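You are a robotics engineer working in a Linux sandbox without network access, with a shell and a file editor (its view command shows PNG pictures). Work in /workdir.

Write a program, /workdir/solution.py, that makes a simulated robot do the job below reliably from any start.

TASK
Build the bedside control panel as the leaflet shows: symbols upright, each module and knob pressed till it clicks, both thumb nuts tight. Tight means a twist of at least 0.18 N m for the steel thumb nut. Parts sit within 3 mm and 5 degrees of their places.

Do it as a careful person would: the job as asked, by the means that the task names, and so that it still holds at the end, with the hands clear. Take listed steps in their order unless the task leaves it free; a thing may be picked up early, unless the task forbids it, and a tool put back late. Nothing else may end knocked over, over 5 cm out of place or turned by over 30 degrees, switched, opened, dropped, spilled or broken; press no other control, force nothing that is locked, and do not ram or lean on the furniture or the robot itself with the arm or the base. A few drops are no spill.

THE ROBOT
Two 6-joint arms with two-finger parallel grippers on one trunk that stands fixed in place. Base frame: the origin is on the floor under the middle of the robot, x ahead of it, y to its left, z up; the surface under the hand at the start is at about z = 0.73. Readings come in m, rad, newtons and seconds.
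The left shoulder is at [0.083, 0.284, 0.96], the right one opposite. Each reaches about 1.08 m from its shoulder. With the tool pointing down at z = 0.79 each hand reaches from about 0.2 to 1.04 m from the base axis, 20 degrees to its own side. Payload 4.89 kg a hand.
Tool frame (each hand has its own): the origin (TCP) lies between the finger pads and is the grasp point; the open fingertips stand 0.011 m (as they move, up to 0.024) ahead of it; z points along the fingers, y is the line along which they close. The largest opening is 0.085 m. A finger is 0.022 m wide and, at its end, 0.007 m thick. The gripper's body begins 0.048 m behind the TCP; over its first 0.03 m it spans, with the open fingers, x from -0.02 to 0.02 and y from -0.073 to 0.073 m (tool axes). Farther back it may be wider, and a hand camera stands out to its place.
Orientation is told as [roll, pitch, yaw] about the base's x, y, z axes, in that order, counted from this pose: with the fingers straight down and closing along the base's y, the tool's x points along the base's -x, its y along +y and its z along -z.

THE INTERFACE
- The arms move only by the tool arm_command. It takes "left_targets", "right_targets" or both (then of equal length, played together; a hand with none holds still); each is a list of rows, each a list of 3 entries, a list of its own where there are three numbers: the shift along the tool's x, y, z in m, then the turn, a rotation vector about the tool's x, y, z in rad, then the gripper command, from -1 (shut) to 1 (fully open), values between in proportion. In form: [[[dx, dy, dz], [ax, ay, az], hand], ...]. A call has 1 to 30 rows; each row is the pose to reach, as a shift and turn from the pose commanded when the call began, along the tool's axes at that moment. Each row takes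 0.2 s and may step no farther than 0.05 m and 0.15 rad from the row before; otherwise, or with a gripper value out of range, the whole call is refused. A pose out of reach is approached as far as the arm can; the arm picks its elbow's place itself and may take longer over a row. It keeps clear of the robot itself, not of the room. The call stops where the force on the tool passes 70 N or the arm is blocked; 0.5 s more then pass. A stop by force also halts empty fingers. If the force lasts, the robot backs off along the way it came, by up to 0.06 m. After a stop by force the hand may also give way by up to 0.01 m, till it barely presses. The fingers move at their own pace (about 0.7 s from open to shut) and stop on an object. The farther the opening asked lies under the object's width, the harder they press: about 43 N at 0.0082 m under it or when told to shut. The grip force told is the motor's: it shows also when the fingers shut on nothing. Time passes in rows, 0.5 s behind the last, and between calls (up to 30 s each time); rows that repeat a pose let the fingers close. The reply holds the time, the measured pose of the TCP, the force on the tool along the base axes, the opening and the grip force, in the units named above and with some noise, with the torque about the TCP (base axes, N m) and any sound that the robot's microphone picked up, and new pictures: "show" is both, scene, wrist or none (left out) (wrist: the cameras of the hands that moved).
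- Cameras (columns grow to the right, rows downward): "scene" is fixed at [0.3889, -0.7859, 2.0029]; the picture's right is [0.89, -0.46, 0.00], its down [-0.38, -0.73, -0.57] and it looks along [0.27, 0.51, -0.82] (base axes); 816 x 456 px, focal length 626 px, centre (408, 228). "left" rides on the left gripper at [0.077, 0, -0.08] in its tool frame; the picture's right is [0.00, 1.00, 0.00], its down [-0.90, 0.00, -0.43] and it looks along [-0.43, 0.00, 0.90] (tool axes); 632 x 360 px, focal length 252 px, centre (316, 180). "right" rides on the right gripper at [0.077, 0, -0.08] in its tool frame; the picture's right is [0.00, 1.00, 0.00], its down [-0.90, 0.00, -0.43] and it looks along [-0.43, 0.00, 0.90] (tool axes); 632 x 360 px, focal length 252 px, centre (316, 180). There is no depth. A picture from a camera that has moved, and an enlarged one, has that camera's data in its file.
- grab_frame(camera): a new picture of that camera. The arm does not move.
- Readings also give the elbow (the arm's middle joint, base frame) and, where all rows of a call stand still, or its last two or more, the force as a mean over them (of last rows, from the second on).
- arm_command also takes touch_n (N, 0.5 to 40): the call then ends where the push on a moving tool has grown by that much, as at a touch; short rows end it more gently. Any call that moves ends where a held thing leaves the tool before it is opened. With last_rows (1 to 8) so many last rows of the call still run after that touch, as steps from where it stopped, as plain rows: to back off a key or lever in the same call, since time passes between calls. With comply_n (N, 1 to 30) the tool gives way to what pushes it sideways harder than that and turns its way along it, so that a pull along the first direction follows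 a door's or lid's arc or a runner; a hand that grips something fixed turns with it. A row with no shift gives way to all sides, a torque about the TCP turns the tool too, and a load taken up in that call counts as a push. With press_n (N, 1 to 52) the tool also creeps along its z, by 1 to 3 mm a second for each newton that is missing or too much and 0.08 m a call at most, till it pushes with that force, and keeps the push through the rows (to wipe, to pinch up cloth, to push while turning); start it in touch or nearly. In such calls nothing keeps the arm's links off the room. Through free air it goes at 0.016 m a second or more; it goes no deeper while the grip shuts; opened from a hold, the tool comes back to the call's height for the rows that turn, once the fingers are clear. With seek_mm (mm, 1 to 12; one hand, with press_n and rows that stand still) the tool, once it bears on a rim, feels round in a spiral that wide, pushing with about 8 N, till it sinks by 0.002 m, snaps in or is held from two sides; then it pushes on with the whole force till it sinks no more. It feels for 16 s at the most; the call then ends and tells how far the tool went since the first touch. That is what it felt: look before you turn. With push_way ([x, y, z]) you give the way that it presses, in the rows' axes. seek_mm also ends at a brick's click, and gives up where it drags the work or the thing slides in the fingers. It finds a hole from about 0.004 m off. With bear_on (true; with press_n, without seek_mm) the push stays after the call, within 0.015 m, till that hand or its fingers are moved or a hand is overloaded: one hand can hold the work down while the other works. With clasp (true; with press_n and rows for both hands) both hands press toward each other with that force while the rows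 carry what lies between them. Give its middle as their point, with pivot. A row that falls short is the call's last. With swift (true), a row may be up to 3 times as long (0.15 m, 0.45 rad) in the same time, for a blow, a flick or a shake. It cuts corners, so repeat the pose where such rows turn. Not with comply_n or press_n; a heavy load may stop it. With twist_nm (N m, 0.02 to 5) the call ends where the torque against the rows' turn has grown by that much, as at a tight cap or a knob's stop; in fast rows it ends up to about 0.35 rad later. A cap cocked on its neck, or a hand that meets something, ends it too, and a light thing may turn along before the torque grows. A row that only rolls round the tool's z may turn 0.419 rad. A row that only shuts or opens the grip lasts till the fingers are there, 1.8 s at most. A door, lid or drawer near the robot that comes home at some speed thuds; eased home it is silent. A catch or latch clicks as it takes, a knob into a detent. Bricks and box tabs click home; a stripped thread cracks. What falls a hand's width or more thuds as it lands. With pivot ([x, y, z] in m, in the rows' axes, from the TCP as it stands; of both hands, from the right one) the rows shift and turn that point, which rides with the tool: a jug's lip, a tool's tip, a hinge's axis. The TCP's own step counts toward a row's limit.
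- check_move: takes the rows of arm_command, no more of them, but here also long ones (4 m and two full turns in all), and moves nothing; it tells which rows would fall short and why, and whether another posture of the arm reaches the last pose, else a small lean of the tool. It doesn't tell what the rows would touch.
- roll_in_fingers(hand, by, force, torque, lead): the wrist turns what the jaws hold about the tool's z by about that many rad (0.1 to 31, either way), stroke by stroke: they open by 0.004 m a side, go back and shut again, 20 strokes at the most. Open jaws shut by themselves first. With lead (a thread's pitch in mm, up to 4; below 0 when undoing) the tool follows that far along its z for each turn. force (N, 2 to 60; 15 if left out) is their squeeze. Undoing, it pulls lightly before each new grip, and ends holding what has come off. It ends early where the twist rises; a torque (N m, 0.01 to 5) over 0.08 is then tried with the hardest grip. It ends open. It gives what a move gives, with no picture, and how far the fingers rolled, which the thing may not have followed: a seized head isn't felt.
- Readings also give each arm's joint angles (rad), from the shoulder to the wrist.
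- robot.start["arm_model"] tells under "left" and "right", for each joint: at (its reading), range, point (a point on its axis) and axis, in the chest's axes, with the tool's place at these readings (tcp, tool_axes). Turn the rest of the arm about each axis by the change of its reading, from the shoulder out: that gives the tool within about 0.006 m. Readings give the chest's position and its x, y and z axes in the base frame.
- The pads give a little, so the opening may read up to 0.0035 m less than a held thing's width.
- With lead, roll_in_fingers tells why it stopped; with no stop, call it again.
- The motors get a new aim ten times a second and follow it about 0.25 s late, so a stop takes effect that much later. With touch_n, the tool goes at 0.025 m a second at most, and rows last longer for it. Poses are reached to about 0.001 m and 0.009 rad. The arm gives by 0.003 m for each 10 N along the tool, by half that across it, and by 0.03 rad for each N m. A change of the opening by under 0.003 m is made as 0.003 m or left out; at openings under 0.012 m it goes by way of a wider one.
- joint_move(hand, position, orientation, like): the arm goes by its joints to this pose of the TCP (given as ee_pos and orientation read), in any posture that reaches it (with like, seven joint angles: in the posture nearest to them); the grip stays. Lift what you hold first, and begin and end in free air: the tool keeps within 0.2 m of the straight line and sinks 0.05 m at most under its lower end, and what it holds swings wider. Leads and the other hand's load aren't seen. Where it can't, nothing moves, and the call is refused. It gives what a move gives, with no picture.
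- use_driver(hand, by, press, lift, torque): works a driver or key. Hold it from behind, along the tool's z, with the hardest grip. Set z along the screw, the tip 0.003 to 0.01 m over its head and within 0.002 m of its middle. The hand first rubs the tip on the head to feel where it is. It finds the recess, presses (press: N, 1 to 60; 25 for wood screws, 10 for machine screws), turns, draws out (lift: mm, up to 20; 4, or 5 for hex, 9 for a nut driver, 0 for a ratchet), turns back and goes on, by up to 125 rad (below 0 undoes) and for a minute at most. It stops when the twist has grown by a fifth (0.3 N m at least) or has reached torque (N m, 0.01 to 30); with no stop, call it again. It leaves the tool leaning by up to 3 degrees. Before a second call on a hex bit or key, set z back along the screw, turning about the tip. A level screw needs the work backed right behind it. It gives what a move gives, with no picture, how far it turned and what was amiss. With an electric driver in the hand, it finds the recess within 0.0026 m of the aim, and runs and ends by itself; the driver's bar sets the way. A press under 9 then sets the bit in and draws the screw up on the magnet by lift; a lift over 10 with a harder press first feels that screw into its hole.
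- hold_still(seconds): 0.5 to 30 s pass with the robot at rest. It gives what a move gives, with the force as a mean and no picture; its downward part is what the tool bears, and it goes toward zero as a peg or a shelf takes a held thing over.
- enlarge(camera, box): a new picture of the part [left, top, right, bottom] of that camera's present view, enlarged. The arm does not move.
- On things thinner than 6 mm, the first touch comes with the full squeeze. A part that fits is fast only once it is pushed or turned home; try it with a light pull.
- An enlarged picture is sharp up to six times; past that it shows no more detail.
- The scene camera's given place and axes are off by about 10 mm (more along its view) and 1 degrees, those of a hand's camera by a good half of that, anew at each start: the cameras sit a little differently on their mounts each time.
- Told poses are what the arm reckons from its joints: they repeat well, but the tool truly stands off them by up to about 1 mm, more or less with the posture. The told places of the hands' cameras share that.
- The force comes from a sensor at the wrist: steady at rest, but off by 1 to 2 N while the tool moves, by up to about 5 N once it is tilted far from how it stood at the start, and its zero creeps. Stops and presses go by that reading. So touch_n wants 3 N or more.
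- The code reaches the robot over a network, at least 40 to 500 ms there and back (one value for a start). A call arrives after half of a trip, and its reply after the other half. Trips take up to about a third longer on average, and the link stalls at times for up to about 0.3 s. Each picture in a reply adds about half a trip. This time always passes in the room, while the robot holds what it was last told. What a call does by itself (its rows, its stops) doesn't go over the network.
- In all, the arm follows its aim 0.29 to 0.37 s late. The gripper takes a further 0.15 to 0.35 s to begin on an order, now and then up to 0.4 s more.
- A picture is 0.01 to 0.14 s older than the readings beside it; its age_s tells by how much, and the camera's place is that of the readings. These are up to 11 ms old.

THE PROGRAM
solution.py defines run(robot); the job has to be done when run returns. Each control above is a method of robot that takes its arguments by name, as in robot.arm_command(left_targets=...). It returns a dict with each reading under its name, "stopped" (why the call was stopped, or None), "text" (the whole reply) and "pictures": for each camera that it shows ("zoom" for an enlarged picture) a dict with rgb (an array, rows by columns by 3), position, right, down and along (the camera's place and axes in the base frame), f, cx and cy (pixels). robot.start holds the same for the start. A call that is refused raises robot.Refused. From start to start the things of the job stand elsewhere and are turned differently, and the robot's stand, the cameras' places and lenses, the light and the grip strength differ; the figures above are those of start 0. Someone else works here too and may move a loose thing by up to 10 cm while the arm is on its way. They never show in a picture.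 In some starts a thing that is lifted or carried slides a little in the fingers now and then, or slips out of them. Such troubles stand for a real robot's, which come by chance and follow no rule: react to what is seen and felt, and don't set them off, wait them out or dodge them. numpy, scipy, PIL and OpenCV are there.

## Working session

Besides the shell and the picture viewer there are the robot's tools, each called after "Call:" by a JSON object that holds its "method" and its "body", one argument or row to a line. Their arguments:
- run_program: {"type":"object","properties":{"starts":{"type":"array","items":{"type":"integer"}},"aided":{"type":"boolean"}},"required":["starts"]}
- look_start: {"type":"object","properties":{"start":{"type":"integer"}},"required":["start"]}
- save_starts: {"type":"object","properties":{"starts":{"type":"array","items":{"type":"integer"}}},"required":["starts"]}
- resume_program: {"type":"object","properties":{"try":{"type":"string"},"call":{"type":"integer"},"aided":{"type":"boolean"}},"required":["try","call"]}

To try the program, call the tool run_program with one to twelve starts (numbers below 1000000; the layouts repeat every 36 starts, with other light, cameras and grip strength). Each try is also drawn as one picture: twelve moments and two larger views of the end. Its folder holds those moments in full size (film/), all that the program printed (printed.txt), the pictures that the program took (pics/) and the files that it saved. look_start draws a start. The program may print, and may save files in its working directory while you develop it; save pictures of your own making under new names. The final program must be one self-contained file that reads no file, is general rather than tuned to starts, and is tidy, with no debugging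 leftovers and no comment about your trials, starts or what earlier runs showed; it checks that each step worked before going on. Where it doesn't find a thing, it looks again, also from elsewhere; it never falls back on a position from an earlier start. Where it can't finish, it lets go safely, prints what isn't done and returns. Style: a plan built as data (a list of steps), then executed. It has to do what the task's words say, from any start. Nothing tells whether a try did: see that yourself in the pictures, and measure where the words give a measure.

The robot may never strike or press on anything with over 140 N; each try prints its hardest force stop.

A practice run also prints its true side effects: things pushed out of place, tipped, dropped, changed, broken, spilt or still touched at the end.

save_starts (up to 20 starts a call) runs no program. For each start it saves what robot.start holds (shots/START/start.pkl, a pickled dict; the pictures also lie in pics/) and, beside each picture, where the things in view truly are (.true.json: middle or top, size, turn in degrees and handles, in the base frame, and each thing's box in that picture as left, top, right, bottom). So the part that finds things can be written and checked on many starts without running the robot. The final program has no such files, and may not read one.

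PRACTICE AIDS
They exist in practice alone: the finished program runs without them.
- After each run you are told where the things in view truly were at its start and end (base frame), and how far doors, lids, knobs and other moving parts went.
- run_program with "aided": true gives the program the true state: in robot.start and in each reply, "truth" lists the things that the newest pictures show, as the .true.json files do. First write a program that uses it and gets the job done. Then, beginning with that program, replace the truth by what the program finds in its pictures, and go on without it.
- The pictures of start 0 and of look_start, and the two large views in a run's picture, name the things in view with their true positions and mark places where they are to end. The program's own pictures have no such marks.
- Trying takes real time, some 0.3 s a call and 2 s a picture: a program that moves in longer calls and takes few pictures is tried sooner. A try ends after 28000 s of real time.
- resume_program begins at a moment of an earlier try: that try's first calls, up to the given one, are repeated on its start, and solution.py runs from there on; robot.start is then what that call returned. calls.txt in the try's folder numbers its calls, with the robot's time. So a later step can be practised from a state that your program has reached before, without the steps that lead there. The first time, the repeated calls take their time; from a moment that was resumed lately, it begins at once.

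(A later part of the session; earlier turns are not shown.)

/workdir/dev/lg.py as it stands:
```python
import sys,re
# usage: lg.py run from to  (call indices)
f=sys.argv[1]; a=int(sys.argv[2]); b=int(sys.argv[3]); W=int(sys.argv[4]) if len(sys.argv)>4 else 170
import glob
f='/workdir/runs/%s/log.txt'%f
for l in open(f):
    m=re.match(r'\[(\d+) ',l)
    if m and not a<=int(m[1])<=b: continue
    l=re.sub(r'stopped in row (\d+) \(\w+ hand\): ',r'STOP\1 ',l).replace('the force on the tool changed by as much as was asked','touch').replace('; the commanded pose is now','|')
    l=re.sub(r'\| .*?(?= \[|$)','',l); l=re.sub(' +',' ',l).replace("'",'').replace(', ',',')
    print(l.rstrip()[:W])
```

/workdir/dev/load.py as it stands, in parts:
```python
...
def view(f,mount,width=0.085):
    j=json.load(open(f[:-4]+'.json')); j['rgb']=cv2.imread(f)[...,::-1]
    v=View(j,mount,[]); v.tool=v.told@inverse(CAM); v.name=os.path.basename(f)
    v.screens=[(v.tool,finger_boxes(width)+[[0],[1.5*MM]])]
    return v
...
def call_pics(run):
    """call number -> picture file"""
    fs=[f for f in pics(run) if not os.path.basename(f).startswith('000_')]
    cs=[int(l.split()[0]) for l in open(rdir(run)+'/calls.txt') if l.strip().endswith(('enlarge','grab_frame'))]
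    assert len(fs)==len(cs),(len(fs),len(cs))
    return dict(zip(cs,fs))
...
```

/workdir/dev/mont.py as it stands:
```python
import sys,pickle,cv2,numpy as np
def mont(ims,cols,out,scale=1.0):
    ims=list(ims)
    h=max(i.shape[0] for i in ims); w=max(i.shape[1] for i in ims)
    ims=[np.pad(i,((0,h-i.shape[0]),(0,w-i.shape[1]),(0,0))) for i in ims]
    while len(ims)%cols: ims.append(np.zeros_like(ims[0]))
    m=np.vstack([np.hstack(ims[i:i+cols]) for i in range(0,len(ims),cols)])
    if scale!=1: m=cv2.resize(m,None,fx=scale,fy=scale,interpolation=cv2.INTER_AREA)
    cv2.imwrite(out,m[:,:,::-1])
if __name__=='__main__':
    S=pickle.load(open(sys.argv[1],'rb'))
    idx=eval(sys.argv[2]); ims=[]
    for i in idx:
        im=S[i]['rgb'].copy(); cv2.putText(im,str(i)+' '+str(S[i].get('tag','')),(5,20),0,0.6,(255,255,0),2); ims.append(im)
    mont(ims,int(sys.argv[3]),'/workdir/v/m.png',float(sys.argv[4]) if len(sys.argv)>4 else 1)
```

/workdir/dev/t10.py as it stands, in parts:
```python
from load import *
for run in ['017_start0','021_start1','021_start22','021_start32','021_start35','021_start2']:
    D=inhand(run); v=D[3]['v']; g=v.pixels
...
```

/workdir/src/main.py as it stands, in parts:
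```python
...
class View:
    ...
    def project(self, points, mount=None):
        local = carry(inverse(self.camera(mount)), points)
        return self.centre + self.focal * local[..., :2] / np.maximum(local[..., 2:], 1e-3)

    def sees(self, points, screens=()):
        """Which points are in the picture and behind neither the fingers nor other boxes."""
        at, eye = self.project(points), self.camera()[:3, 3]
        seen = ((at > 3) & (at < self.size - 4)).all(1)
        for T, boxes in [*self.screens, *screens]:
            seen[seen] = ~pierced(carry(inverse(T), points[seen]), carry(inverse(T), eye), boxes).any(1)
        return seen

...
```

```bash
cd /workdir; for s in 32 1 2; do echo == $s; awk '/STEP lay_on/{f=1} /STEP screw/{f=0} f' runs/021_start$s/log.txt | grep "measure_\|seek\|press_n\|lower from" | sed 's/  */ /g; s/stopped in row.*; the commanded[^[]*//' | tr -d "'" | grep -v "lower from.*-[67][0-9]\.\|lower from.*-5[0-9]\." | cut -c1-260 | head -18; done
```

```text
== 32
[460 876] measure_base PANEL sup 0.84 d [0.2 0.2 0.2] w [ 0. 0. -0.1] (0.7813 -0.1220 0.7288)
[461 876] measure_load PLATE sup 0.90 d [-0.3 -0.4 -1. ] w [ 0. -0.2 -0.6] (0.7798 -0.1230 0.8010)
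[462 881] lower from [ 1.8 1. -23.1] short -0.1 off [-0.2 1.2] 0.6 deg
[463 883] lower from [ 0.2 -1.2 -25.9] short 7.6 off [0.3 0.1] 0.2 deg
[464 900] r {press_n: 12, seek_mm: 3} [0.7815, -0.1219, 0.794] F [-6.4, 3.3, 5.0] Tz 0.15 w 0.0133 [the right tool went since the first touch: [0.0, -0.0004, 0.0001]]
[468 905] measure_load PLATE sup 0.90 d [-0.5 0.1 0.6] w [0.3 0.1 0.4] (0.6006 -0.4248 0.7970)
[473 915] measure_base PANEL sup 0.84 d [-1. -0.7 0.3] w [0. 0. 0.2] (0.7803 -0.1227 0.7289)
[481 928] measure_base PANEL sup 0.85 d [0. 0.1 0.1] w [ 0. 0. -0.] (0.7803 -0.1226 0.7288)
[482 928] measure_load PLATE sup 0.89 d [-0.1 -0.5 -1.4] w [ 0.3 -0.1 -0.1] (0.7820 -0.1238 0.7999)
[483 932] lower from [ -1.4 1. -22.1] short -0.1 off [-0.5 0.1] 0.3 deg
[484 934] lower from [ 0.5 -0.1 -25.9] short 8.1 off [0.3 0. ] 0.2 deg
[485 941] r {press_n: 12, seek_mm: 3} [0.7809, -0.1207, 0.7941] F [-1.5, -1.6, 0.6] Tz -0.01 w 0.0129 [the right tool went since the first touch: [0.0003, 0.0014, 0.0001]]
[488 944] measure_load PLATE sup 0.90 d [0.1 0.2 0. ] w [0.2 0.3 0.1] (0.6005 -0.4249 0.7986)
[493 954] measure_base PANEL sup 0.87 d [-0. -0.1 0.1] w [0. 0. 0.1] (0.7803 -0.1227 0.7288)
[501 968] measure_base PANEL sup 0.77 d [0.2 0.2 0.1] w [ 0. 0. -0.2] (0.7805 -0.1225 0.7287)
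[502 968] measure_load PLATE sup 0.88 d [-0.1 -0.6 -1. ] w [ 0.3 0.1 -0.1] (0.7814 -0.1233 0.7981)
[503 971] lower from [ -0.9 0.5 -20.4] short 0.5 off [-0.6 -0.3] 0.2 deg
[504 973] lower from [ 0.6 0.3 -26.5] short 7.7 off [ 0.2 -0.2] 0.3 deg
== 1
[443 1029] measure_base PANEL sup 0.76 d [ 0.1 -0.4 0.2] w [-0. 0. -0.] (0.8122 0.0024 0.7292)
[444 1029] measure_load PLATE sup 0.71 d [ 0.6 -0.4 0.6] w [-0.5 0.3 -0. ] (0.8132 0.0031 0.7976)
[445 1034] lower from [ -1.6 -0.8 -19.4] short 0.4 off [ 0.3 -0.6] 0.3 deg
[446 1037] lower from [ -0.3 0.6 -26.4] short 6.6 off [0.1 0.1] 0.4 deg
[447 1040] r {press_n: 12} [0.8112, 0.0031, 0.7948] F [0.0, 0.1, 10.1] Tz 0.03 w 0.0128 
[451 1046] measure_base PANEL sup 0.60 d [-0. 0.1 0.3] w [-0. 0. -0.] (0.8122 0.0025 0.7293)
== 2
[410 815] measure_base PANEL sup 0.76 d [0.1 1.5 0.2] w [-0. 0. -0.] (0.6050 -0.0018 0.7291)
[411 815] measure_load PLATE sup 0.88 d [ 0.2 -0.3 -0.2] w [ 0. -0.2 -0. ] (0.6048 -0.0039 0.7992)
[412 818] lower from [ 0.1 2.1 -21.1] short -0.2 off [ 0.4 -0.1] 0.1 deg
[413 821] lower from [ -0.4 0.1 -25.8] short 7.0 off [-0.1 -0.3] 0.1 deg
[414 824] r {press_n: 12} [0.6052, -0.0017, 0.7943] F [-3.3, -3.1, 10.1] Tz 0.03 w 0.0129 
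[417 827] measure_base PANEL sup 0.58 d [ 0.1 -0.5 -0. ] w [ 0. -0. -0.] (0.6051 -0.0023 0.7289)
```

```bash
cd /workdir; python3 dev/lg.py 021_start35 0 59 110 | grep "leaflet\|stock\|fan\|knob\|nut"; python3 dev/lg.py 021_start35 158 184 110 | head -8; python3 dev/lg.py 021_start35 385 404 130 | grep -v switch; cat > dev/t11.py <<'E'
from load import *
cp=call_pics('021_start35'); P=np.array([[0.957,-0.085,0.75]])
vs=[view(f,np.zeros(6)) for n,f in cp.items() if n<185 and 'zoom' not in f]
vs=sorted([v for v in vs if v.sees(P)[0]],key=lambda v:np.linalg.norm(v.told[:3,3]-P[0]))[:6]
ims=[]
for v in vs:
    im=v.pixels.clip(0,255).astype(np.uint8); cv2.circle(im,tuple(v.project(P)[0].astype(int)),40,(255,0,0)); cv2.putText(im,v.name,(4,14),0,.5,(255,255,0)); ims.append(im)
mont(ims,3,'v/m.png',0.8)
E
python3 dev/t11.py
```

```text
[35 47] find_leaflet SHEET sup 0.58 d [1.8 3.5 2.2] w [0.2 0. 0.4] (1.0838 -0.0672 0.8622)
[58 101] find_leaflet SHEET sup 0.58 d [2. 5.7 1.8] w [0. 0. 0.5] (1.0840 -0.0690 0.8603)
[58 101] stock 14 cpu 21
[58 101] fan speed knob (0.7791 -0.2495 0.7364) up[0 0 1] sup 0.85 leg True [3.5,16.0]
[58 101] thermostat knob (0.9623 -0.1730 0.7366) up[0 0 1] sup 0.62 leg True [8.7,17.4]
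[58 101] steel thumb nut (0.8340 -0.2779 0.7362) up[0 0 1] sup 0.65 leg True [3.0,9.5]
[58 101] fan speed module (0.9577 -0.0846 0.7426) up[0 0 1] sup 0.65 leg True [0.9,12.0]
[158 314] measure_base PANEL sup 0.90 d [ 0.2 -0.1 0.6] w [-0. -0. 0.] (0.7689 -0.0743 0.7296)
[159 314] sits WIDE sup 0.94 d [ 0.2 -0. -4.8] w [ 0.1 1.2 -0.3] (0.7398 -0.1052 0.7554)
[159 314] seat print 0.6936668753623962
[159 314] STEP snap_in fan speed module cpu 30 mem 225
[184 348] stock 13 cpu 36
[184 348] face plate (0.7650 -0.4385 0.7304) up[0 0 1] sup 1.00 leg False [0.0]
[184 348] fan speed knob (0.7798 -0.2466 0.7393) up[0 0 1] sup 0.85 leg True [3.5,16.0]
[184 348] reading lamp switch (0.6315 0.2300 0.7423) up[1 0 0] sup 0.90 leg False [2.0,5.6]
[392 687] stock 14 cpu 90
[392 687] face plate (0.7647 -0.4387 0.7303) up[0 0 1] sup 1.00 leg False [0.0]
[392 687] fan speed knob (0.7795 -0.2466 0.7410) up[0 0 1] sup 0.85 leg True [3.5,16.0]
[392 687] thermostat knob (0.9633 -0.1738 0.7397) up[0 0 1] sup 0.62 leg True [8.7,17.4]
[392 687] steel thumb nut (0.8353 -0.2755 0.7398) up[0 0 1] sup 0.65 leg True [3.0,9.5]
[392 687] fan speed module (0.9618 -0.0842 0.7433) up[0 0 1] sup 0.61 leg False [7.7,10.7]
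[392 687] steel thumb nut (0.6559 -0.2450 0.7357) up[0 0 1] sup 0.64 leg False [8.3,17.2]
[394 695] inspect DIAL sup 0.43 d [ 1.5 0.3 -0.2] w [0. 0. 0.5] (0.9634 -0.0838 0.7417)
[394 695] TROUBLE the fan speed module is no longer where it was (0.9618 -0.0842 0.7433)
[400 711] stock 14 cpu 91
[400 711] thermostat knob (0.9607 -0.1738 0.7398) up[0 0 1] sup 0.62 leg True [8.7,17.4]
[400 711] fan speed module (0.9564 -0.0851 0.7432) up[0 0 1] sup 0.61 leg True [5.0,11.3]
[402 718] inspect DIAL sup 0.72 d [-1.5 -1.6 -0.5] w [ 0. -0. -0.3] (0.9550 -0.0867 0.7415)
[402 718] read True fan speed module (0.9550 -0.0867 0.7414) up[0 0 1] sup 0.72 leg True [-1.3,9.9]
[403 723] r {touch_n: 6} [0.9488,-0.089,0.756] F [-0.3,-0.7,1.1] Tz 0.04 w 0.054
[403 723] lower from [ -1.6 -1.8 -64.6] short -0.2 off [-0.4 -0.3] 0.1 deg
[404 725] r {} [0.9488,-0.089,0.7562] F [-0.4,-0.7,1.0] Tz 0.04 w 0.0444
```

View /workdir/v/m.png

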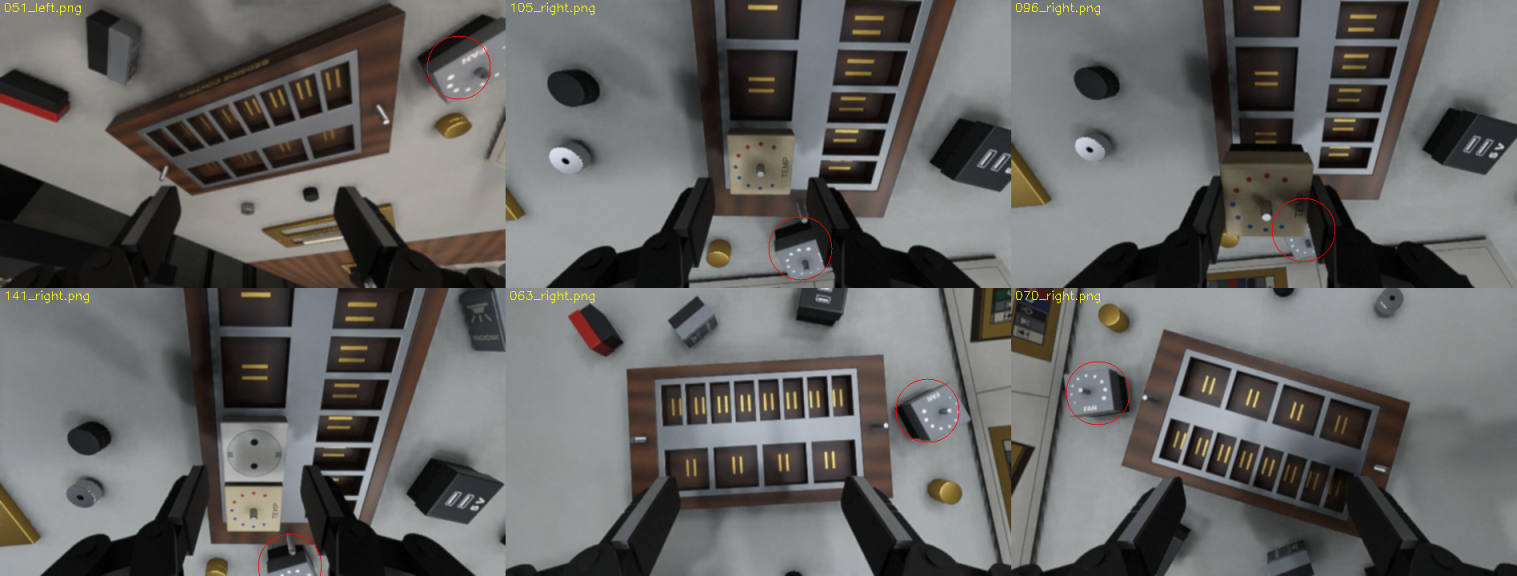

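```bash
cd /workdir; ls; ls dev runs; wc -l src/main.py dev/*.py; sed -n 1,420p src/main.py
```

```text
__pycache__
dev
mk.sh
pics
runs
sheet.py
shots
solution.py
src
start0
tab.py
v
dev:
br.py
cal.pkl
det.pkl
faces.py
fit0.py
fit1.py
fm.py
geo.py
geo2.py
hooks.py
kin.py
l1.py
lg.py
lib0.py
load.py
m22left.npy
m22right.npy
main_v1.py
mont.py
orth.py
reach.py
t1.py
t10.py
t11.py
t2.py
t3.py
t4.py
t5.py
t6.py
t7.py
t8.py
t9.py
wall.py

runs:
002_start1
004_start1
005_start1
006_start1
007_start22
008_start22
009_start22
010_start22
011_start22
012_start22
013_start22
014_start0
014_start1
014_start26
014_start5
015_start38
015_start40
015_start43
015_start44
015_start49
015_start50
015_start53
015_start54
015_start57
015_start59
015_start65
015_start68
016_start65
017_start0
017_start22
018_start22
019_start22
020_start22
021_start1
021_start16
021_start2
021_start22
021_start26
021_start32
021_start35
021_start5
  1682 src/main.py
    13 dev/br.py
    27 dev/faces.py
    55 dev/fit0.py
    51 dev/fit1.py
    11 dev/fm.py
    24 dev/geo.py
    23 dev/geo2.py
    83 dev/hooks.py
    18 dev/kin.py
    72 dev/l1.py
    11 dev/lg.py
    41 dev/lib0.py
    69 dev/load.py
  1553 dev/main_v1.py
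    15 dev/mont.py
    15 dev/orth.py
    23 dev/reach.py
    31 dev/t1.py
     5 dev/t10.py
     8 dev/t11.py
    24 dev/t2.py
    33 dev/t3.py
    30 dev/t4.py
    10 dev/t5.py
     9 dev/t6.py
    32 dev/t7.py
    10 dev/t8.py
    12 dev/t9.py
    25 dev/wall.py
  4015 total
"""Builds the bedside control panel as its leaflet shows.

The hand cameras survey the table and are calibrated on the panel base. Every thing is found by
fitting its known edges to the pictures, and is measured again just before it is gripped and once
more in the hand. Lengths are in metres unless a comment says mm; poses are 4 x 4 matrices.
"""
import functools
import itertools
import math
from collections import namedtuple

import cv2
import numpy as np
from scipy.optimize import linear_sum_assignment

MM = 1e-3
DEG = math.pi / 180
X, Y, Z = np.eye(3)
HANDS = ('left', 'right')
TABLE_HEIGHT = 0.73  # about; measured on the base
TRAVEL_HEIGHT = 0.07  # above the table, for the lowest point of hand and load


# ---------------------------------------------------------------- poses

def turn(vector):
    return cv2.Rodrigues(np.asarray(vector, float))[0]


def turn_vector(R):
    return cv2.Rodrigues(np.ascontiguousarray(R[:3, :3]))[0].ravel()


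def pose(R=np.eye(3), at=(0, 0, 0)):
    T = np.eye(4)
    T[:3, :3], T[:3, 3] = R, at
    return T


def inverse(T):
    return pose(T[:3, :3].T, -T[:3, :3].T @ T[:3, 3])


def carry(T, points):
    return np.asarray(points) @ T[:3, :3].T + T[:3, 3]


def shifted(T, by):
    return pose(T[:3, :3], T[:3, 3] + by)


def nudged(T, step, axes=np.eye(3)):
    """T after a shift (step[:3]) and a turn about its own origin (step[3:]), both told in `axes`."""
    return pose(turn(axes @ step[3:]) @ T[:3, :3], T[:3, 3] + axes @ step[:3])


def gap(A, B):
    """Distance and angle between two poses."""
    return np.linalg.norm(A[:3, 3] - B[:3, 3]), np.linalg.norm(turn_vector(A[:3, :3].T @ B[:3, :3]))


def unit(v):
    return v / np.maximum(np.linalg.norm(v, axis=-1, keepdims=True), 1e-12)


def extents(x, y, z):
    """Tolerances along and about three axes, given in mm and degrees."""
    return np.array([x[0] * MM, y[0] * MM, z[0] * MM, x[1] * DEG, y[1] * DEG, z[1] * DEG])


# ---------------------------------------------------------------- shapes

# A prism along z, in mm. Forms: box, disc, pit (only its rim shows), hole (goes right through),
# outline (edges without bulk) and bulk (bulk without edges).
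Prism = namedtuple('Prism', 'form x y width length bottom top radius', defaults=(0,))
CORNERS = np.array(list(itertools.product((-1, 1), repeat=3)))


class Shape:
    """A thing's edges as points, each with the normals of its two faces, and its bulk as boxes."""

    def __init__(self, prisms, pitch=4):
        self.prisms, self.pitch = prisms, pitch
        edges, boxes = [], []
        for p in prisms:
            owner = -1
            if p.form in ('box', 'disc', 'bulk'):
                owner = len(boxes)
                boxes.append([[p.x, p.y, (p.bottom + p.top) / 2], [p.width / 2, p.length / 2, (p.top - p.bottom) / 2]])
            if p.form != 'bulk':
                edges += [(*edge, owner) for edge in self._edges(p)]
        points, self.face_a, self.face_b, radius, self.smooth, self.owner = map(np.array, zip(*edges))
        self.radius = radius[:, None] * MM
        self.core = points * MM - self.radius * (self.face_a + self.face_b)
        self.tangent = unit(np.cross(self.face_a, self.face_b))
        self.boxes = np.array(boxes).reshape(-1, 2, 3) * MM

    def _edges(self, p):
        middle, half = np.array([p.x, p.y, 0]), np.array([p.width, p.length, 0]) / 2
        sides = [X, Y, -X, -Y]
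        if p.form == 'disc':
            angles = np.linspace(0, 2 * math.pi, max(8, round(math.pi * p.width / self.pitch)), endpoint=False)
            rim = [(middle + n * p.width / 2, n) for n in (turn(a * Z) @ X for a in angles)]
        else:
            rim = []
            for n, t in zip(sides, np.roll(sides, 1, 0)):
                count = max(2, round(2 * abs(t @ half) / self.pitch))
                rim += [(middle + (n + t * s) * half, n) for s in np.linspace(-1, 1, count + 2)[1:-1]]
        hollow = p.form in ('pit', 'hole')
        for point, n in rim:
            yield point + p.top * Z, -n if hollow else n, Z, p.radius, False
            if p.form != 'pit' and p.top > p.bottom:
                yield point + p.bottom * Z, -n if hollow else n, -Z, p.radius, False
        if not hollow:
            is_disc = p.form == 'disc'
            for a, b in zip(sides, np.roll(sides, 1, 0)):
                for z in np.linspace(p.bottom, p.top, round((p.top - p.bottom) / self.pitch) + 2)[1:-1]:
                    yield middle + (a + b) * half + z * Z, a, b, p.width / 2 if is_disc else p.radius, is_disc

    def edges_from(self, eye):
        """Points, tangents and weights of the edges that show from `eye`; outlines count double."""
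        a = (self.face_a * (eye - self.core)).sum(1, keepdims=True)
        b = (self.face_b * (eye - self.core)).sum(1, keepdims=True)
        outline = (a > 0) != (b > 0)
        crease = (a > 0) & (b > 0) & ~self.smooth[:, None]
        out = np.where(outline, abs(b) * self.face_a + abs(a) * self.face_b, self.face_a + self.face_b)
        points = self.core + self.radius * unit(out)
        keep = np.flatnonzero(outline | crease)
        behind = pierced(points[keep], eye, self.boxes) & (self.owner[keep, None] != np.arange(len(self.boxes)))
        keep = keep[~behind.any(1)]
        return points[keep], self.tangent[keep], np.where(outline[keep, 0], 1.0, 0.5)

    def corners(self):
        """The eight corners of each box."""
        return self.boxes[:, :1] + CORNERS * self.boxes[:, 1:]

    def joined(self, other, at):
        x, y, z = np.asarray(at) / MM
        moved = [p._replace(x=p.x + x, y=p.y + y, bottom=p.bottom + z, top=p.top + z) for p in other.prisms]
        return Shape(self.prisms + moved, self.pitch)


def pierced(points, eye, boxes):
    """Which of the boxes (middle, half size) stand between each point and the eye."""
    ray = (eye - points)[:, None]
    ray = np.where(abs(ray) < 1e-9, 1e-9, ray)
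    middle, half = (boxes[:, 0] - points[:, None]) / ray, boxes[:, 1] / abs(ray)
    return np.maximum((middle - half).max(2), 0) + 1e-3 < np.minimum((middle + half).min(2), 1)


def skin(boxes, spacing):
    """Points all over the boxes' faces."""
    points = []
    for middle, half in boxes:
        lattice = np.array(list(itertools.product(*(np.linspace(-1, 1, int(2 * h / spacing) + 2) for h in half))))
        points.append(middle + half * lattice[abs(lattice).max(1) == 1])
    return np.vstack(points)


# ---------------------------------------------------------------- the kit

def module_shape(body, cap, shaft=False):
    prisms = [Prism('box', 0, 0, body, 42, -14, 0, 0.5), Prism('box', 0, 0, cap, 44, 0, 14, 1)]
    return Shape(prisms + [Prism('disc', 0, 0, 5, 5, 14, 23)] * shaft)


FRAME_TOP = 26
STUDS = (-120, 120)
WIDE_SEATS = [((i - 1.5) * 51, 34) for i in range(4)]
SWITCH_SEATS = [((i - 3.5) * 25.5, -34) for i in range(8)]

# Loose parts have their origin in their middle; base, plate and leaflet on their underside.
SWITCH = module_shape(20, 22)
WIDE = module_shape(44, 48)
DIAL = module_shape(44, 48, shaft=True)
KNOB = Shape([Prism('disc', 0, 0, 25.5, 25.5, -8, 8, 1)], 3)
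NUT = Shape([Prism('disc', 0, 0, 25.5, 25.5, -3.6, 7, 0.5)], 3)
BASE = Shape([Prism('box', 0, 0, 270, 150, 3, FRAME_TOP)]
             + [Prism('outline', 0, 0, 211, 123, FRAME_TOP, FRAME_TOP)]
             + [Prism('pit', x, y, 45.2, 43.2, 12, FRAME_TOP) for x, y in WIDE_SEATS]
             + [Prism('pit', x, y, 21.2, 43.2, 12, FRAME_TOP) for x, y in SWITCH_SEATS]
             + [Prism('disc', x, 0, 6, 6, FRAME_TOP, 45) for x in STUDS], 8)
PLATE = Shape([Prism('outline', 0, 0, 270, 150, 0, 8), Prism('box', 0, 0, 124, 13, 8, 26, 1)]
              + [Prism('hole', 0, y, 205.4, 47.5, 0, 8) for y in (-34, 34)]
              + [Prism('bulk', 0, y, 269, w, 0.3, 7.7) for y, w in ((-66.4, 16.2), (0, 19.5), (66.4, 16.2))]
              + [Prism('bulk', x, 0, 31.3, 149, 0.3, 7.7) for x in (-118.85, 118.85)], 8)
TABLE = Shape([Prism('outline', 0, 0, 800, 1150, 0, 0)], 15)
LEAFLET = Shape([Prism('outline', 0, 0, 200, 420, 0, 0)]
                + [Prism('bulk', 7 * k, 0, 210 - 14 * k, 430, 27 * k + 1, 27 * k + 28) for k in range(10)], 10)
SHEET = Shape([Prism('outline', 0, 0, 297, 420, 0, 0)], 8)
SHEET_ON_LEAFLET = pose(turn(-61 * DEG * Y), (-0.028, 0, 0.130))


class Sort:
    """What like parts share (mm): half size, the fingertips' height on the part when it is fitted,
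    and how far above its seat it can first meet a rim."""

    def __init__(self, shape, half, tips, rim):
        self.shape, self.half, self.tips, self.rim = shape, np.array(half) * MM, tips * MM, rim * MM
        self.round, self.module = half[0] == half[1], half[2] == 14
        self.skin = skin(shape.boxes, 12 * MM)

    def rested(self, T, floor):
        return pose(T[:3, :3], [*T[:2, 3], floor + abs(T[2, :3]) @ self.half])


SWITCHES, WIDES, DIALS = Sort(SWITCH, (11, 22, 14), 3, 14), Sort(WIDE, (24, 22, 14), 3, 14), Sort(DIAL, (24, 22, 14), 3, 14)
KNOBS, NUTS = Sort(KNOB, (12.75, 12.75, 8), -4, 8), Sort(NUT, (12.75, 12.75, 7), -4.8, 11)
PLATES = Sort(PLATE, (135, 6.5, 0), 11, 19)


class Kind:
    """A part by name: its colour as a share of the table's, and what is printed on its face.

    A stroke is (points in mm, width, ink), the symbol's top toward +y. Width 0 fills the polygon, and
    a word as width is written into the box between the points. Ink is 1 for light, -1 for dark.
    """
    DOTS_PER_MM = 8

    def __init__(self, name, sort, colour, strokes=(), turns=(0,)):
        self.name, self.sort, self.colour, self.turns = name, sort, np.log(colour), turns
        self.ink = None
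        if strokes:
            self.ink = np.zeros((48 * self.DOTS_PER_MM,) * 2, np.float32)
            for points, width, ink in strokes:
                self._draw(np.rint(self._dots(np.array(points, float))).astype(np.int32), width, ink)
            self.ink = cv2.GaussianBlur(self.ink, (0, 0), 0.7 * self.DOTS_PER_MM)

    def _dots(self, mm):
        return (mm * [1, -1] + 24) * self.DOTS_PER_MM

    def _draw(self, dots, width, ink):
        if isinstance(width, str):
            word = cv2.putText(np.zeros((60, 240), np.uint8), width, (8, 48), cv2.FONT_HERSHEY_SIMPLEX, 1.5, 1, 6)
            x, y, w, h = cv2.boundingRect(word)
            (left, top), (right, bottom) = dots.min(0), dots.max(0)
            self.ink[top:bottom, left:right] = ink * cv2.resize(word[y:y + h, x:x + w].astype(float), (right - left, bottom - top))
        elif width:
            cv2.polylines(self.ink, [np.vstack([dots[:1], dots])], False, ink, round(width * self.DOTS_PER_MM))
        else:
            cv2.fillPoly(self.ink, [dots], ink)

    def ink_at(self, points):
        columns, rows = self._dots(points[:, :2] / MM).astype(int).T
        return self.ink[rows, columns]


def dial_dots(sizes, ink):
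    return [([17.6 * (turn((210 - 30 * i) * DEG * Z) @ X)[:2]], size, ink) for i, size in enumerate(sizes)]


def rectangle(x, y, width, height, ink):
    return [(x + a * width / 2, y + b * height / 2) for a, b in ((-1, -1), (1, -1), (1, 1), (-1, 1))], 0, ink


BLACK = np.log([0.35, 0.35, 0.36])
READING = Kind('reading lamp switch', SWITCHES, (1.43, 1.40, 1.40), [
    ([(-2.8, 14.5), (2.8, 14.5), (5.7, 7.7), (-5.7, 7.7)], 0, -1), ([(0, 8), (0, 3)], 1.6, -1),
    rectangle(0, 2, 7.2, 1.5, -1), ([(-7.5, -12), (7.5, -8)], 'READ', -1)])
CEILING = Kind('ceiling light switch', SWITCHES, (0.87, 0.89, 0.93), [
    rectangle(0, 13.2, 13, 1.6, 1), ([(-4.2, 12), (4.2, 12), (2.8, 8), (-2.8, 8)], 0, 1),
    *[([(3 * k, 6.2), (5 * k, 2)], 1.3, 1) for k in (-1, 0, 1)], ([(-7.5, -12), (7.5, -8)], 'ROOM', 1)])
MASTER = Kind('master switch', SWITCHES, (0.40, 0.40, 0.43), [
    ([(0, 7.3)], 12.4, 1), ([(0, 7.3)], 9.6, 0), ([(0, 10), (0, 14)], 5, 0), ([(0, 7.5), (0, 14.5)], 1.5, 1),
    ([(-7.5, -13), (7.5, -7.5)], 'ALL', 1)])
NIGHT = Kind('night light switch', SWITCHES, (0.42, 0.55, 0.84), [
    ([(0, 8)], 13, 1), ([(3.5, 10.5)], 11, 0), ([(-7.5, -12), (7.5, -8)], 'NIGHT', 1)])
PRIVACY = Kind('privacy switch', SWITCHES, (0.99, 0.38, 0.38), [
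    ([(0, 8)], 13.3, 1), ([(0, 8)], 10.3, 0), rectangle(0, 8, 8, 2.4, 1), ([(-7.5, -12), (7.5, -8)], 'QUIET', 1)])
MAID = Kind('maid call switch', SWITCHES, (0.41, 0.71, 0.52), [
    ([(-5.5, 6.5), (-1.3, 2.7), (6.3, 13)], 2, 1), ([(-7.5, -13), (7.5, -7.5)], 'TIDY', 1)])
THERMOSTAT = Kind('thermostat module', DIALS, (1.31, 1.22, 1.07), [
    *dial_dots([2.9] * 9, -1), ([(-8, -19), (8, -15)], 'TEMP', -1)])
FAN = Kind('fan speed module', DIALS, (0.89, 0.90, 0.95), [
    *dial_dots(np.linspace(1.5, 4.2, 9), 1), ([(-6.5, -19.5), (6.5, -15)], 'FAN', 1)])
SOCKET = Kind('socket module', WIDES, (1.38, 1.35, 1.35), [
    *[([(x, 0)], 5.3, -1) for x in (-9.5, 9.5)], *[rectangle(0, y, 4, 4, -0.4) for y in (-17, 17)]], turns=(0, 180))
CHARGER = Kind('charger module', WIDES, (0.35, 0.36, 0.38), [
    *[rectangle(0, y, *size) for y in (10.5, -1.5) for size in ((14.5, 6.5, 0.6), (12.5, 4.5, 0), (11, 2, 1))],
    ([(-6.5, -16.5), (6.5, -10)], '5 V', 1)])
GOLD_KNOB = Kind('thermostat knob', KNOBS, (1.15, 0.96, 0.51), turns=range(0, 360, 30))
BLACK_KNOB = Kind('fan speed knob', KNOBS, (0.34, 0.34, 0.35), turns=range(0, 360, 30))
THUMB_NUT = Kind('steel thumb nut', NUTS, (1.06, 1.06, 1.09), [([(0, 0)], 6.5, -1)], turns=range(0, 360, 30))
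FACE_PLATE = Kind('face plate', PLATES, (1.3, 1.1, 0.5), turns=(0, 180))
SMALL_KINDS = (READING, CEILING, MASTER, NIGHT, PRIVACY, MAID, THERMOSTAT, FAN, SOCKET, CHARGER,
               GOLD_KNOB, BLACK_KNOB, THUMB_NUT)


# ---------------------------------------------------------------- the robot's body

DOWN = np.diag([-1.0, 1.0, -1.0])
UPPER_ARM, FOREARM, WRIST_OFFSET, WRIST_LINK, TOOL_LENGTH = 0.425, 0.392, 0.1333, 0.1, 0.242
MAX_OPENING = 0.085
CAMERA_AT, CAMERA_LOOKS, CAMERA_TILT = np.array([0.077, 0, -0.08]), np.array([-0.4305, 0, 0.9025]), 25.5


def fingertip(opening):
    """How far the fingertips stand ahead of the TCP."""
    return math.sqrt(0.05715 ** 2 - (opening / 2 - 0.0049) ** 2) - 0.0325


def finger_boxes(opening):
    """The fingers in the tool frame, as (middle, half size)."""
    tip = fingertip(opening) / MM
    return np.array([[[0, side * (opening / 2 / MM + thick / 2), tip - (near + far) / 2], [wide, thick / 2, (far - near) / 2]]
                     for side in (-1, 1)
                     for wide, thick, near, far in ((11, 7.5, 0, 38), (11, 14, 7, 45), (14, 24, 33, 50), (20, 34, 42, 72))]) * MM


@functools.lru_cache(maxsize=None)
def hand_points(opening_mm):
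    body = np.array([[[0, 0, -74], [22, 46, 26]], [[0, 0, -150], [39, 39, 50]],
                     [[-43, 0, -100], [15, 20, 22]], [[65, 0, -98], [36, 16, 20]]]) * MM
    fingers = finger_boxes(opening_mm * MM)
    return np.vstack([skin(fingers[[0, 1, 4, 5]], 6 * MM), skin(fingers[[2, 3, 6, 7]], 9 * MM), skin(body, 12 * MM)])


def lean_and_yaw(R):
    """A tool orientation as a lean (a level rotation vector) after a yaw."""
    axis = np.cross(-Z, R[:, 2])
    lean = unit(axis) * math.atan2(np.linalg.norm(axis), -R[2, 2])
    level = turn(-lean) @ R @ DOWN
    return lean, math.atan2(level[1, 0], level[0, 0])


def glide(start, goal, long_way):
    """Close-set tool poses from start to goal; seen from above, the wrist goes straight."""
    (lean0, yaw0), (lean1, yaw1) = lean_and_yaw(start[:3, :3]), lean_and_yaw(goal[:3, :3])
    spin = math.remainder(yaw1 - yaw0, 2 * math.pi)
    spin -= math.copysign(2 * math.pi, spin) * long_way
    count = int(max(gap(start, goal)[0] / 0.012, (abs(spin) + np.linalg.norm(lean1 - lean0)) / 0.033)) + 2
    poses = []
    for f in np.linspace(0, 1, count)[1:]:
        R = turn(lean0 + f * (lean1 - lean0)) @ turn((yaw0 + f * spin) * Z) @ DOWN
        between = start + f * (goal - start)
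        poses.append(pose(R, between[:3, 3] + TOOL_LENGTH * (R[:, 2] - between[:3, 2]) * [1, 1, 0]))
    return poses


# ---------------------------------------------------------------- pictures

class View:
    """A picture from a hand camera. `mount` is that camera's shared correction to its told pose;
    `screens` are the posed boxes that ride in front of it."""

    def __init__(self, picture, mount, screens):
        self.pixels = cv2.GaussianBlur(picture['rgb'].astype(np.float32), (0, 0), 0.7)
        axes = np.column_stack([picture['right'], picture['down'], picture['along']])
        self.told = pose(turn(turn_vector(axes)), picture['position'])
        self.focal, self.centre = picture['f'], np.array([picture['cx'], picture['cy']]) - 0.5
        self.size = np.array(self.pixels.shape[1::-1])
        self.mount = mount
        self.screens = screens

    def camera(self, mount=None):
        return nudged(self.told, self.mount if mount is None else mount, self.told[:3, :3])

    def project(self, points, mount=None):
        local = carry(inverse(self.camera(mount)), points)
        return self.centre + self.focal * local[..., :2] / np.maximum(local[..., 2:], 1e-3)

    def sees(self, points, screens=()):
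        """Which points are in the picture and behind neither the fingers nor other boxes."""
        at, eye = self.project(points), self.camera()[:3, 3]
        seen = ((at > 3) & (at < self.size - 4)).all(1)
        for T, boxes in [*self.screens, *screens]:
            seen[seen] = ~pierced(carry(inverse(T), points[seen]), carry(inverse(T), eye), boxes).any(1)
        return seen

    def sample(self, at):
        at = at.astype(np.float32)
        return cv2.remap(self.pixels, at[..., 0], at[..., 1], cv2.INTER_LINEAR, borderMode=cv2.BORDER_REPLICATE)


class Edges:
    """A shape's edge points in one view, and the picture's contrast across each of them."""
    FAINT = 4.0

    def __init__(self, view, shape, T, screens=()):
        points, tangents, weights = shape.edges_from(carry(inverse(T), view.camera()[:3, 3]))
        seen = view.sees(carry(T, points), screens)
        self.view, self.T, self.points, self.weights = view, T, points[seen], weights[seen]
        self.at = view.project(carry(T, self.points))
        self.normals = unit(view.project(carry(T, self.points + 1e-4 * tangents[seen])) - self.at) @ [[0, 1], [-1, 0]]

    def offsets(self, T, mount=None):
        """How far the edges move across themselves, in pixels, with the shape at T."""
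        return ((self.view.project(carry(T, self.points), mount) - self.at) * self.normals).sum(1)

    def rates(self, axes):
        return np.column_stack([self.offsets(nudged(self.T, step, axes)) for step in np.eye(6) * 1e-5]) / 1e-5

    def contrast(self, reach):
        """Contrast at half-pixel steps from -reach to reach (a whole number of pixels)."""
        steps = np.arange(-2 * reach - 1, 2 * reach + 2) / 2
        line = self.view.sample(self.at[:, None] + steps[:, None] * self.normals[:, None])
        return np.sqrt(((line[:, 2:] - line[:, :-2]) ** 2).mean(2))

    def nearest(self, reach):
        """Offset of the clearest edge near each point, and how clear it is, from 0 to 1."""
        contrast = self.contrast(reach)
        before, here, after = contrast[:, :-2], contrast[:, 1:-1], contrast[:, 2:]
        steps = np.arange(1 - 2 * reach, 2 * reach) / 2
        peaks = np.where((here > before) & (here >= after), here, 0)
        best = (np.sqrt(peaks) * np.exp(-(steps / reach) ** 2)).argmax(1)
        before, here, after, peak = (a[np.arange(len(best)), best] for a in (before, here, after, peaks))
        fine = (before - after) / np.minimum(before - 2 * here + after, -1e-6) / 4
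        return steps[best] + np.clip(fine, -0.25, 0.25), peak ** 2 / (peak ** 2 + self.FAINT ** 2)


def edges_in(views, shape, T, screens):
    return [e for e in (Edges(view, shape, T, screens) for view in views) if len(e.points) >= 8]


def search(shape, T, views, span, axes=np.eye(3), screens=()):
    """Tries ever finer grids of poses within `span` (three of its six entries) for the best edge match."""
    free = np.flatnonzero(span)
    grid = np.array(list(itertools.product(np.linspace(-1, 1, 9), repeat=len(free))))
    for scale in (1, 0.35, 0.12):
        steps, score = grid * span[free] * scale, -0.03 * (grid ** 2).sum(1)
```

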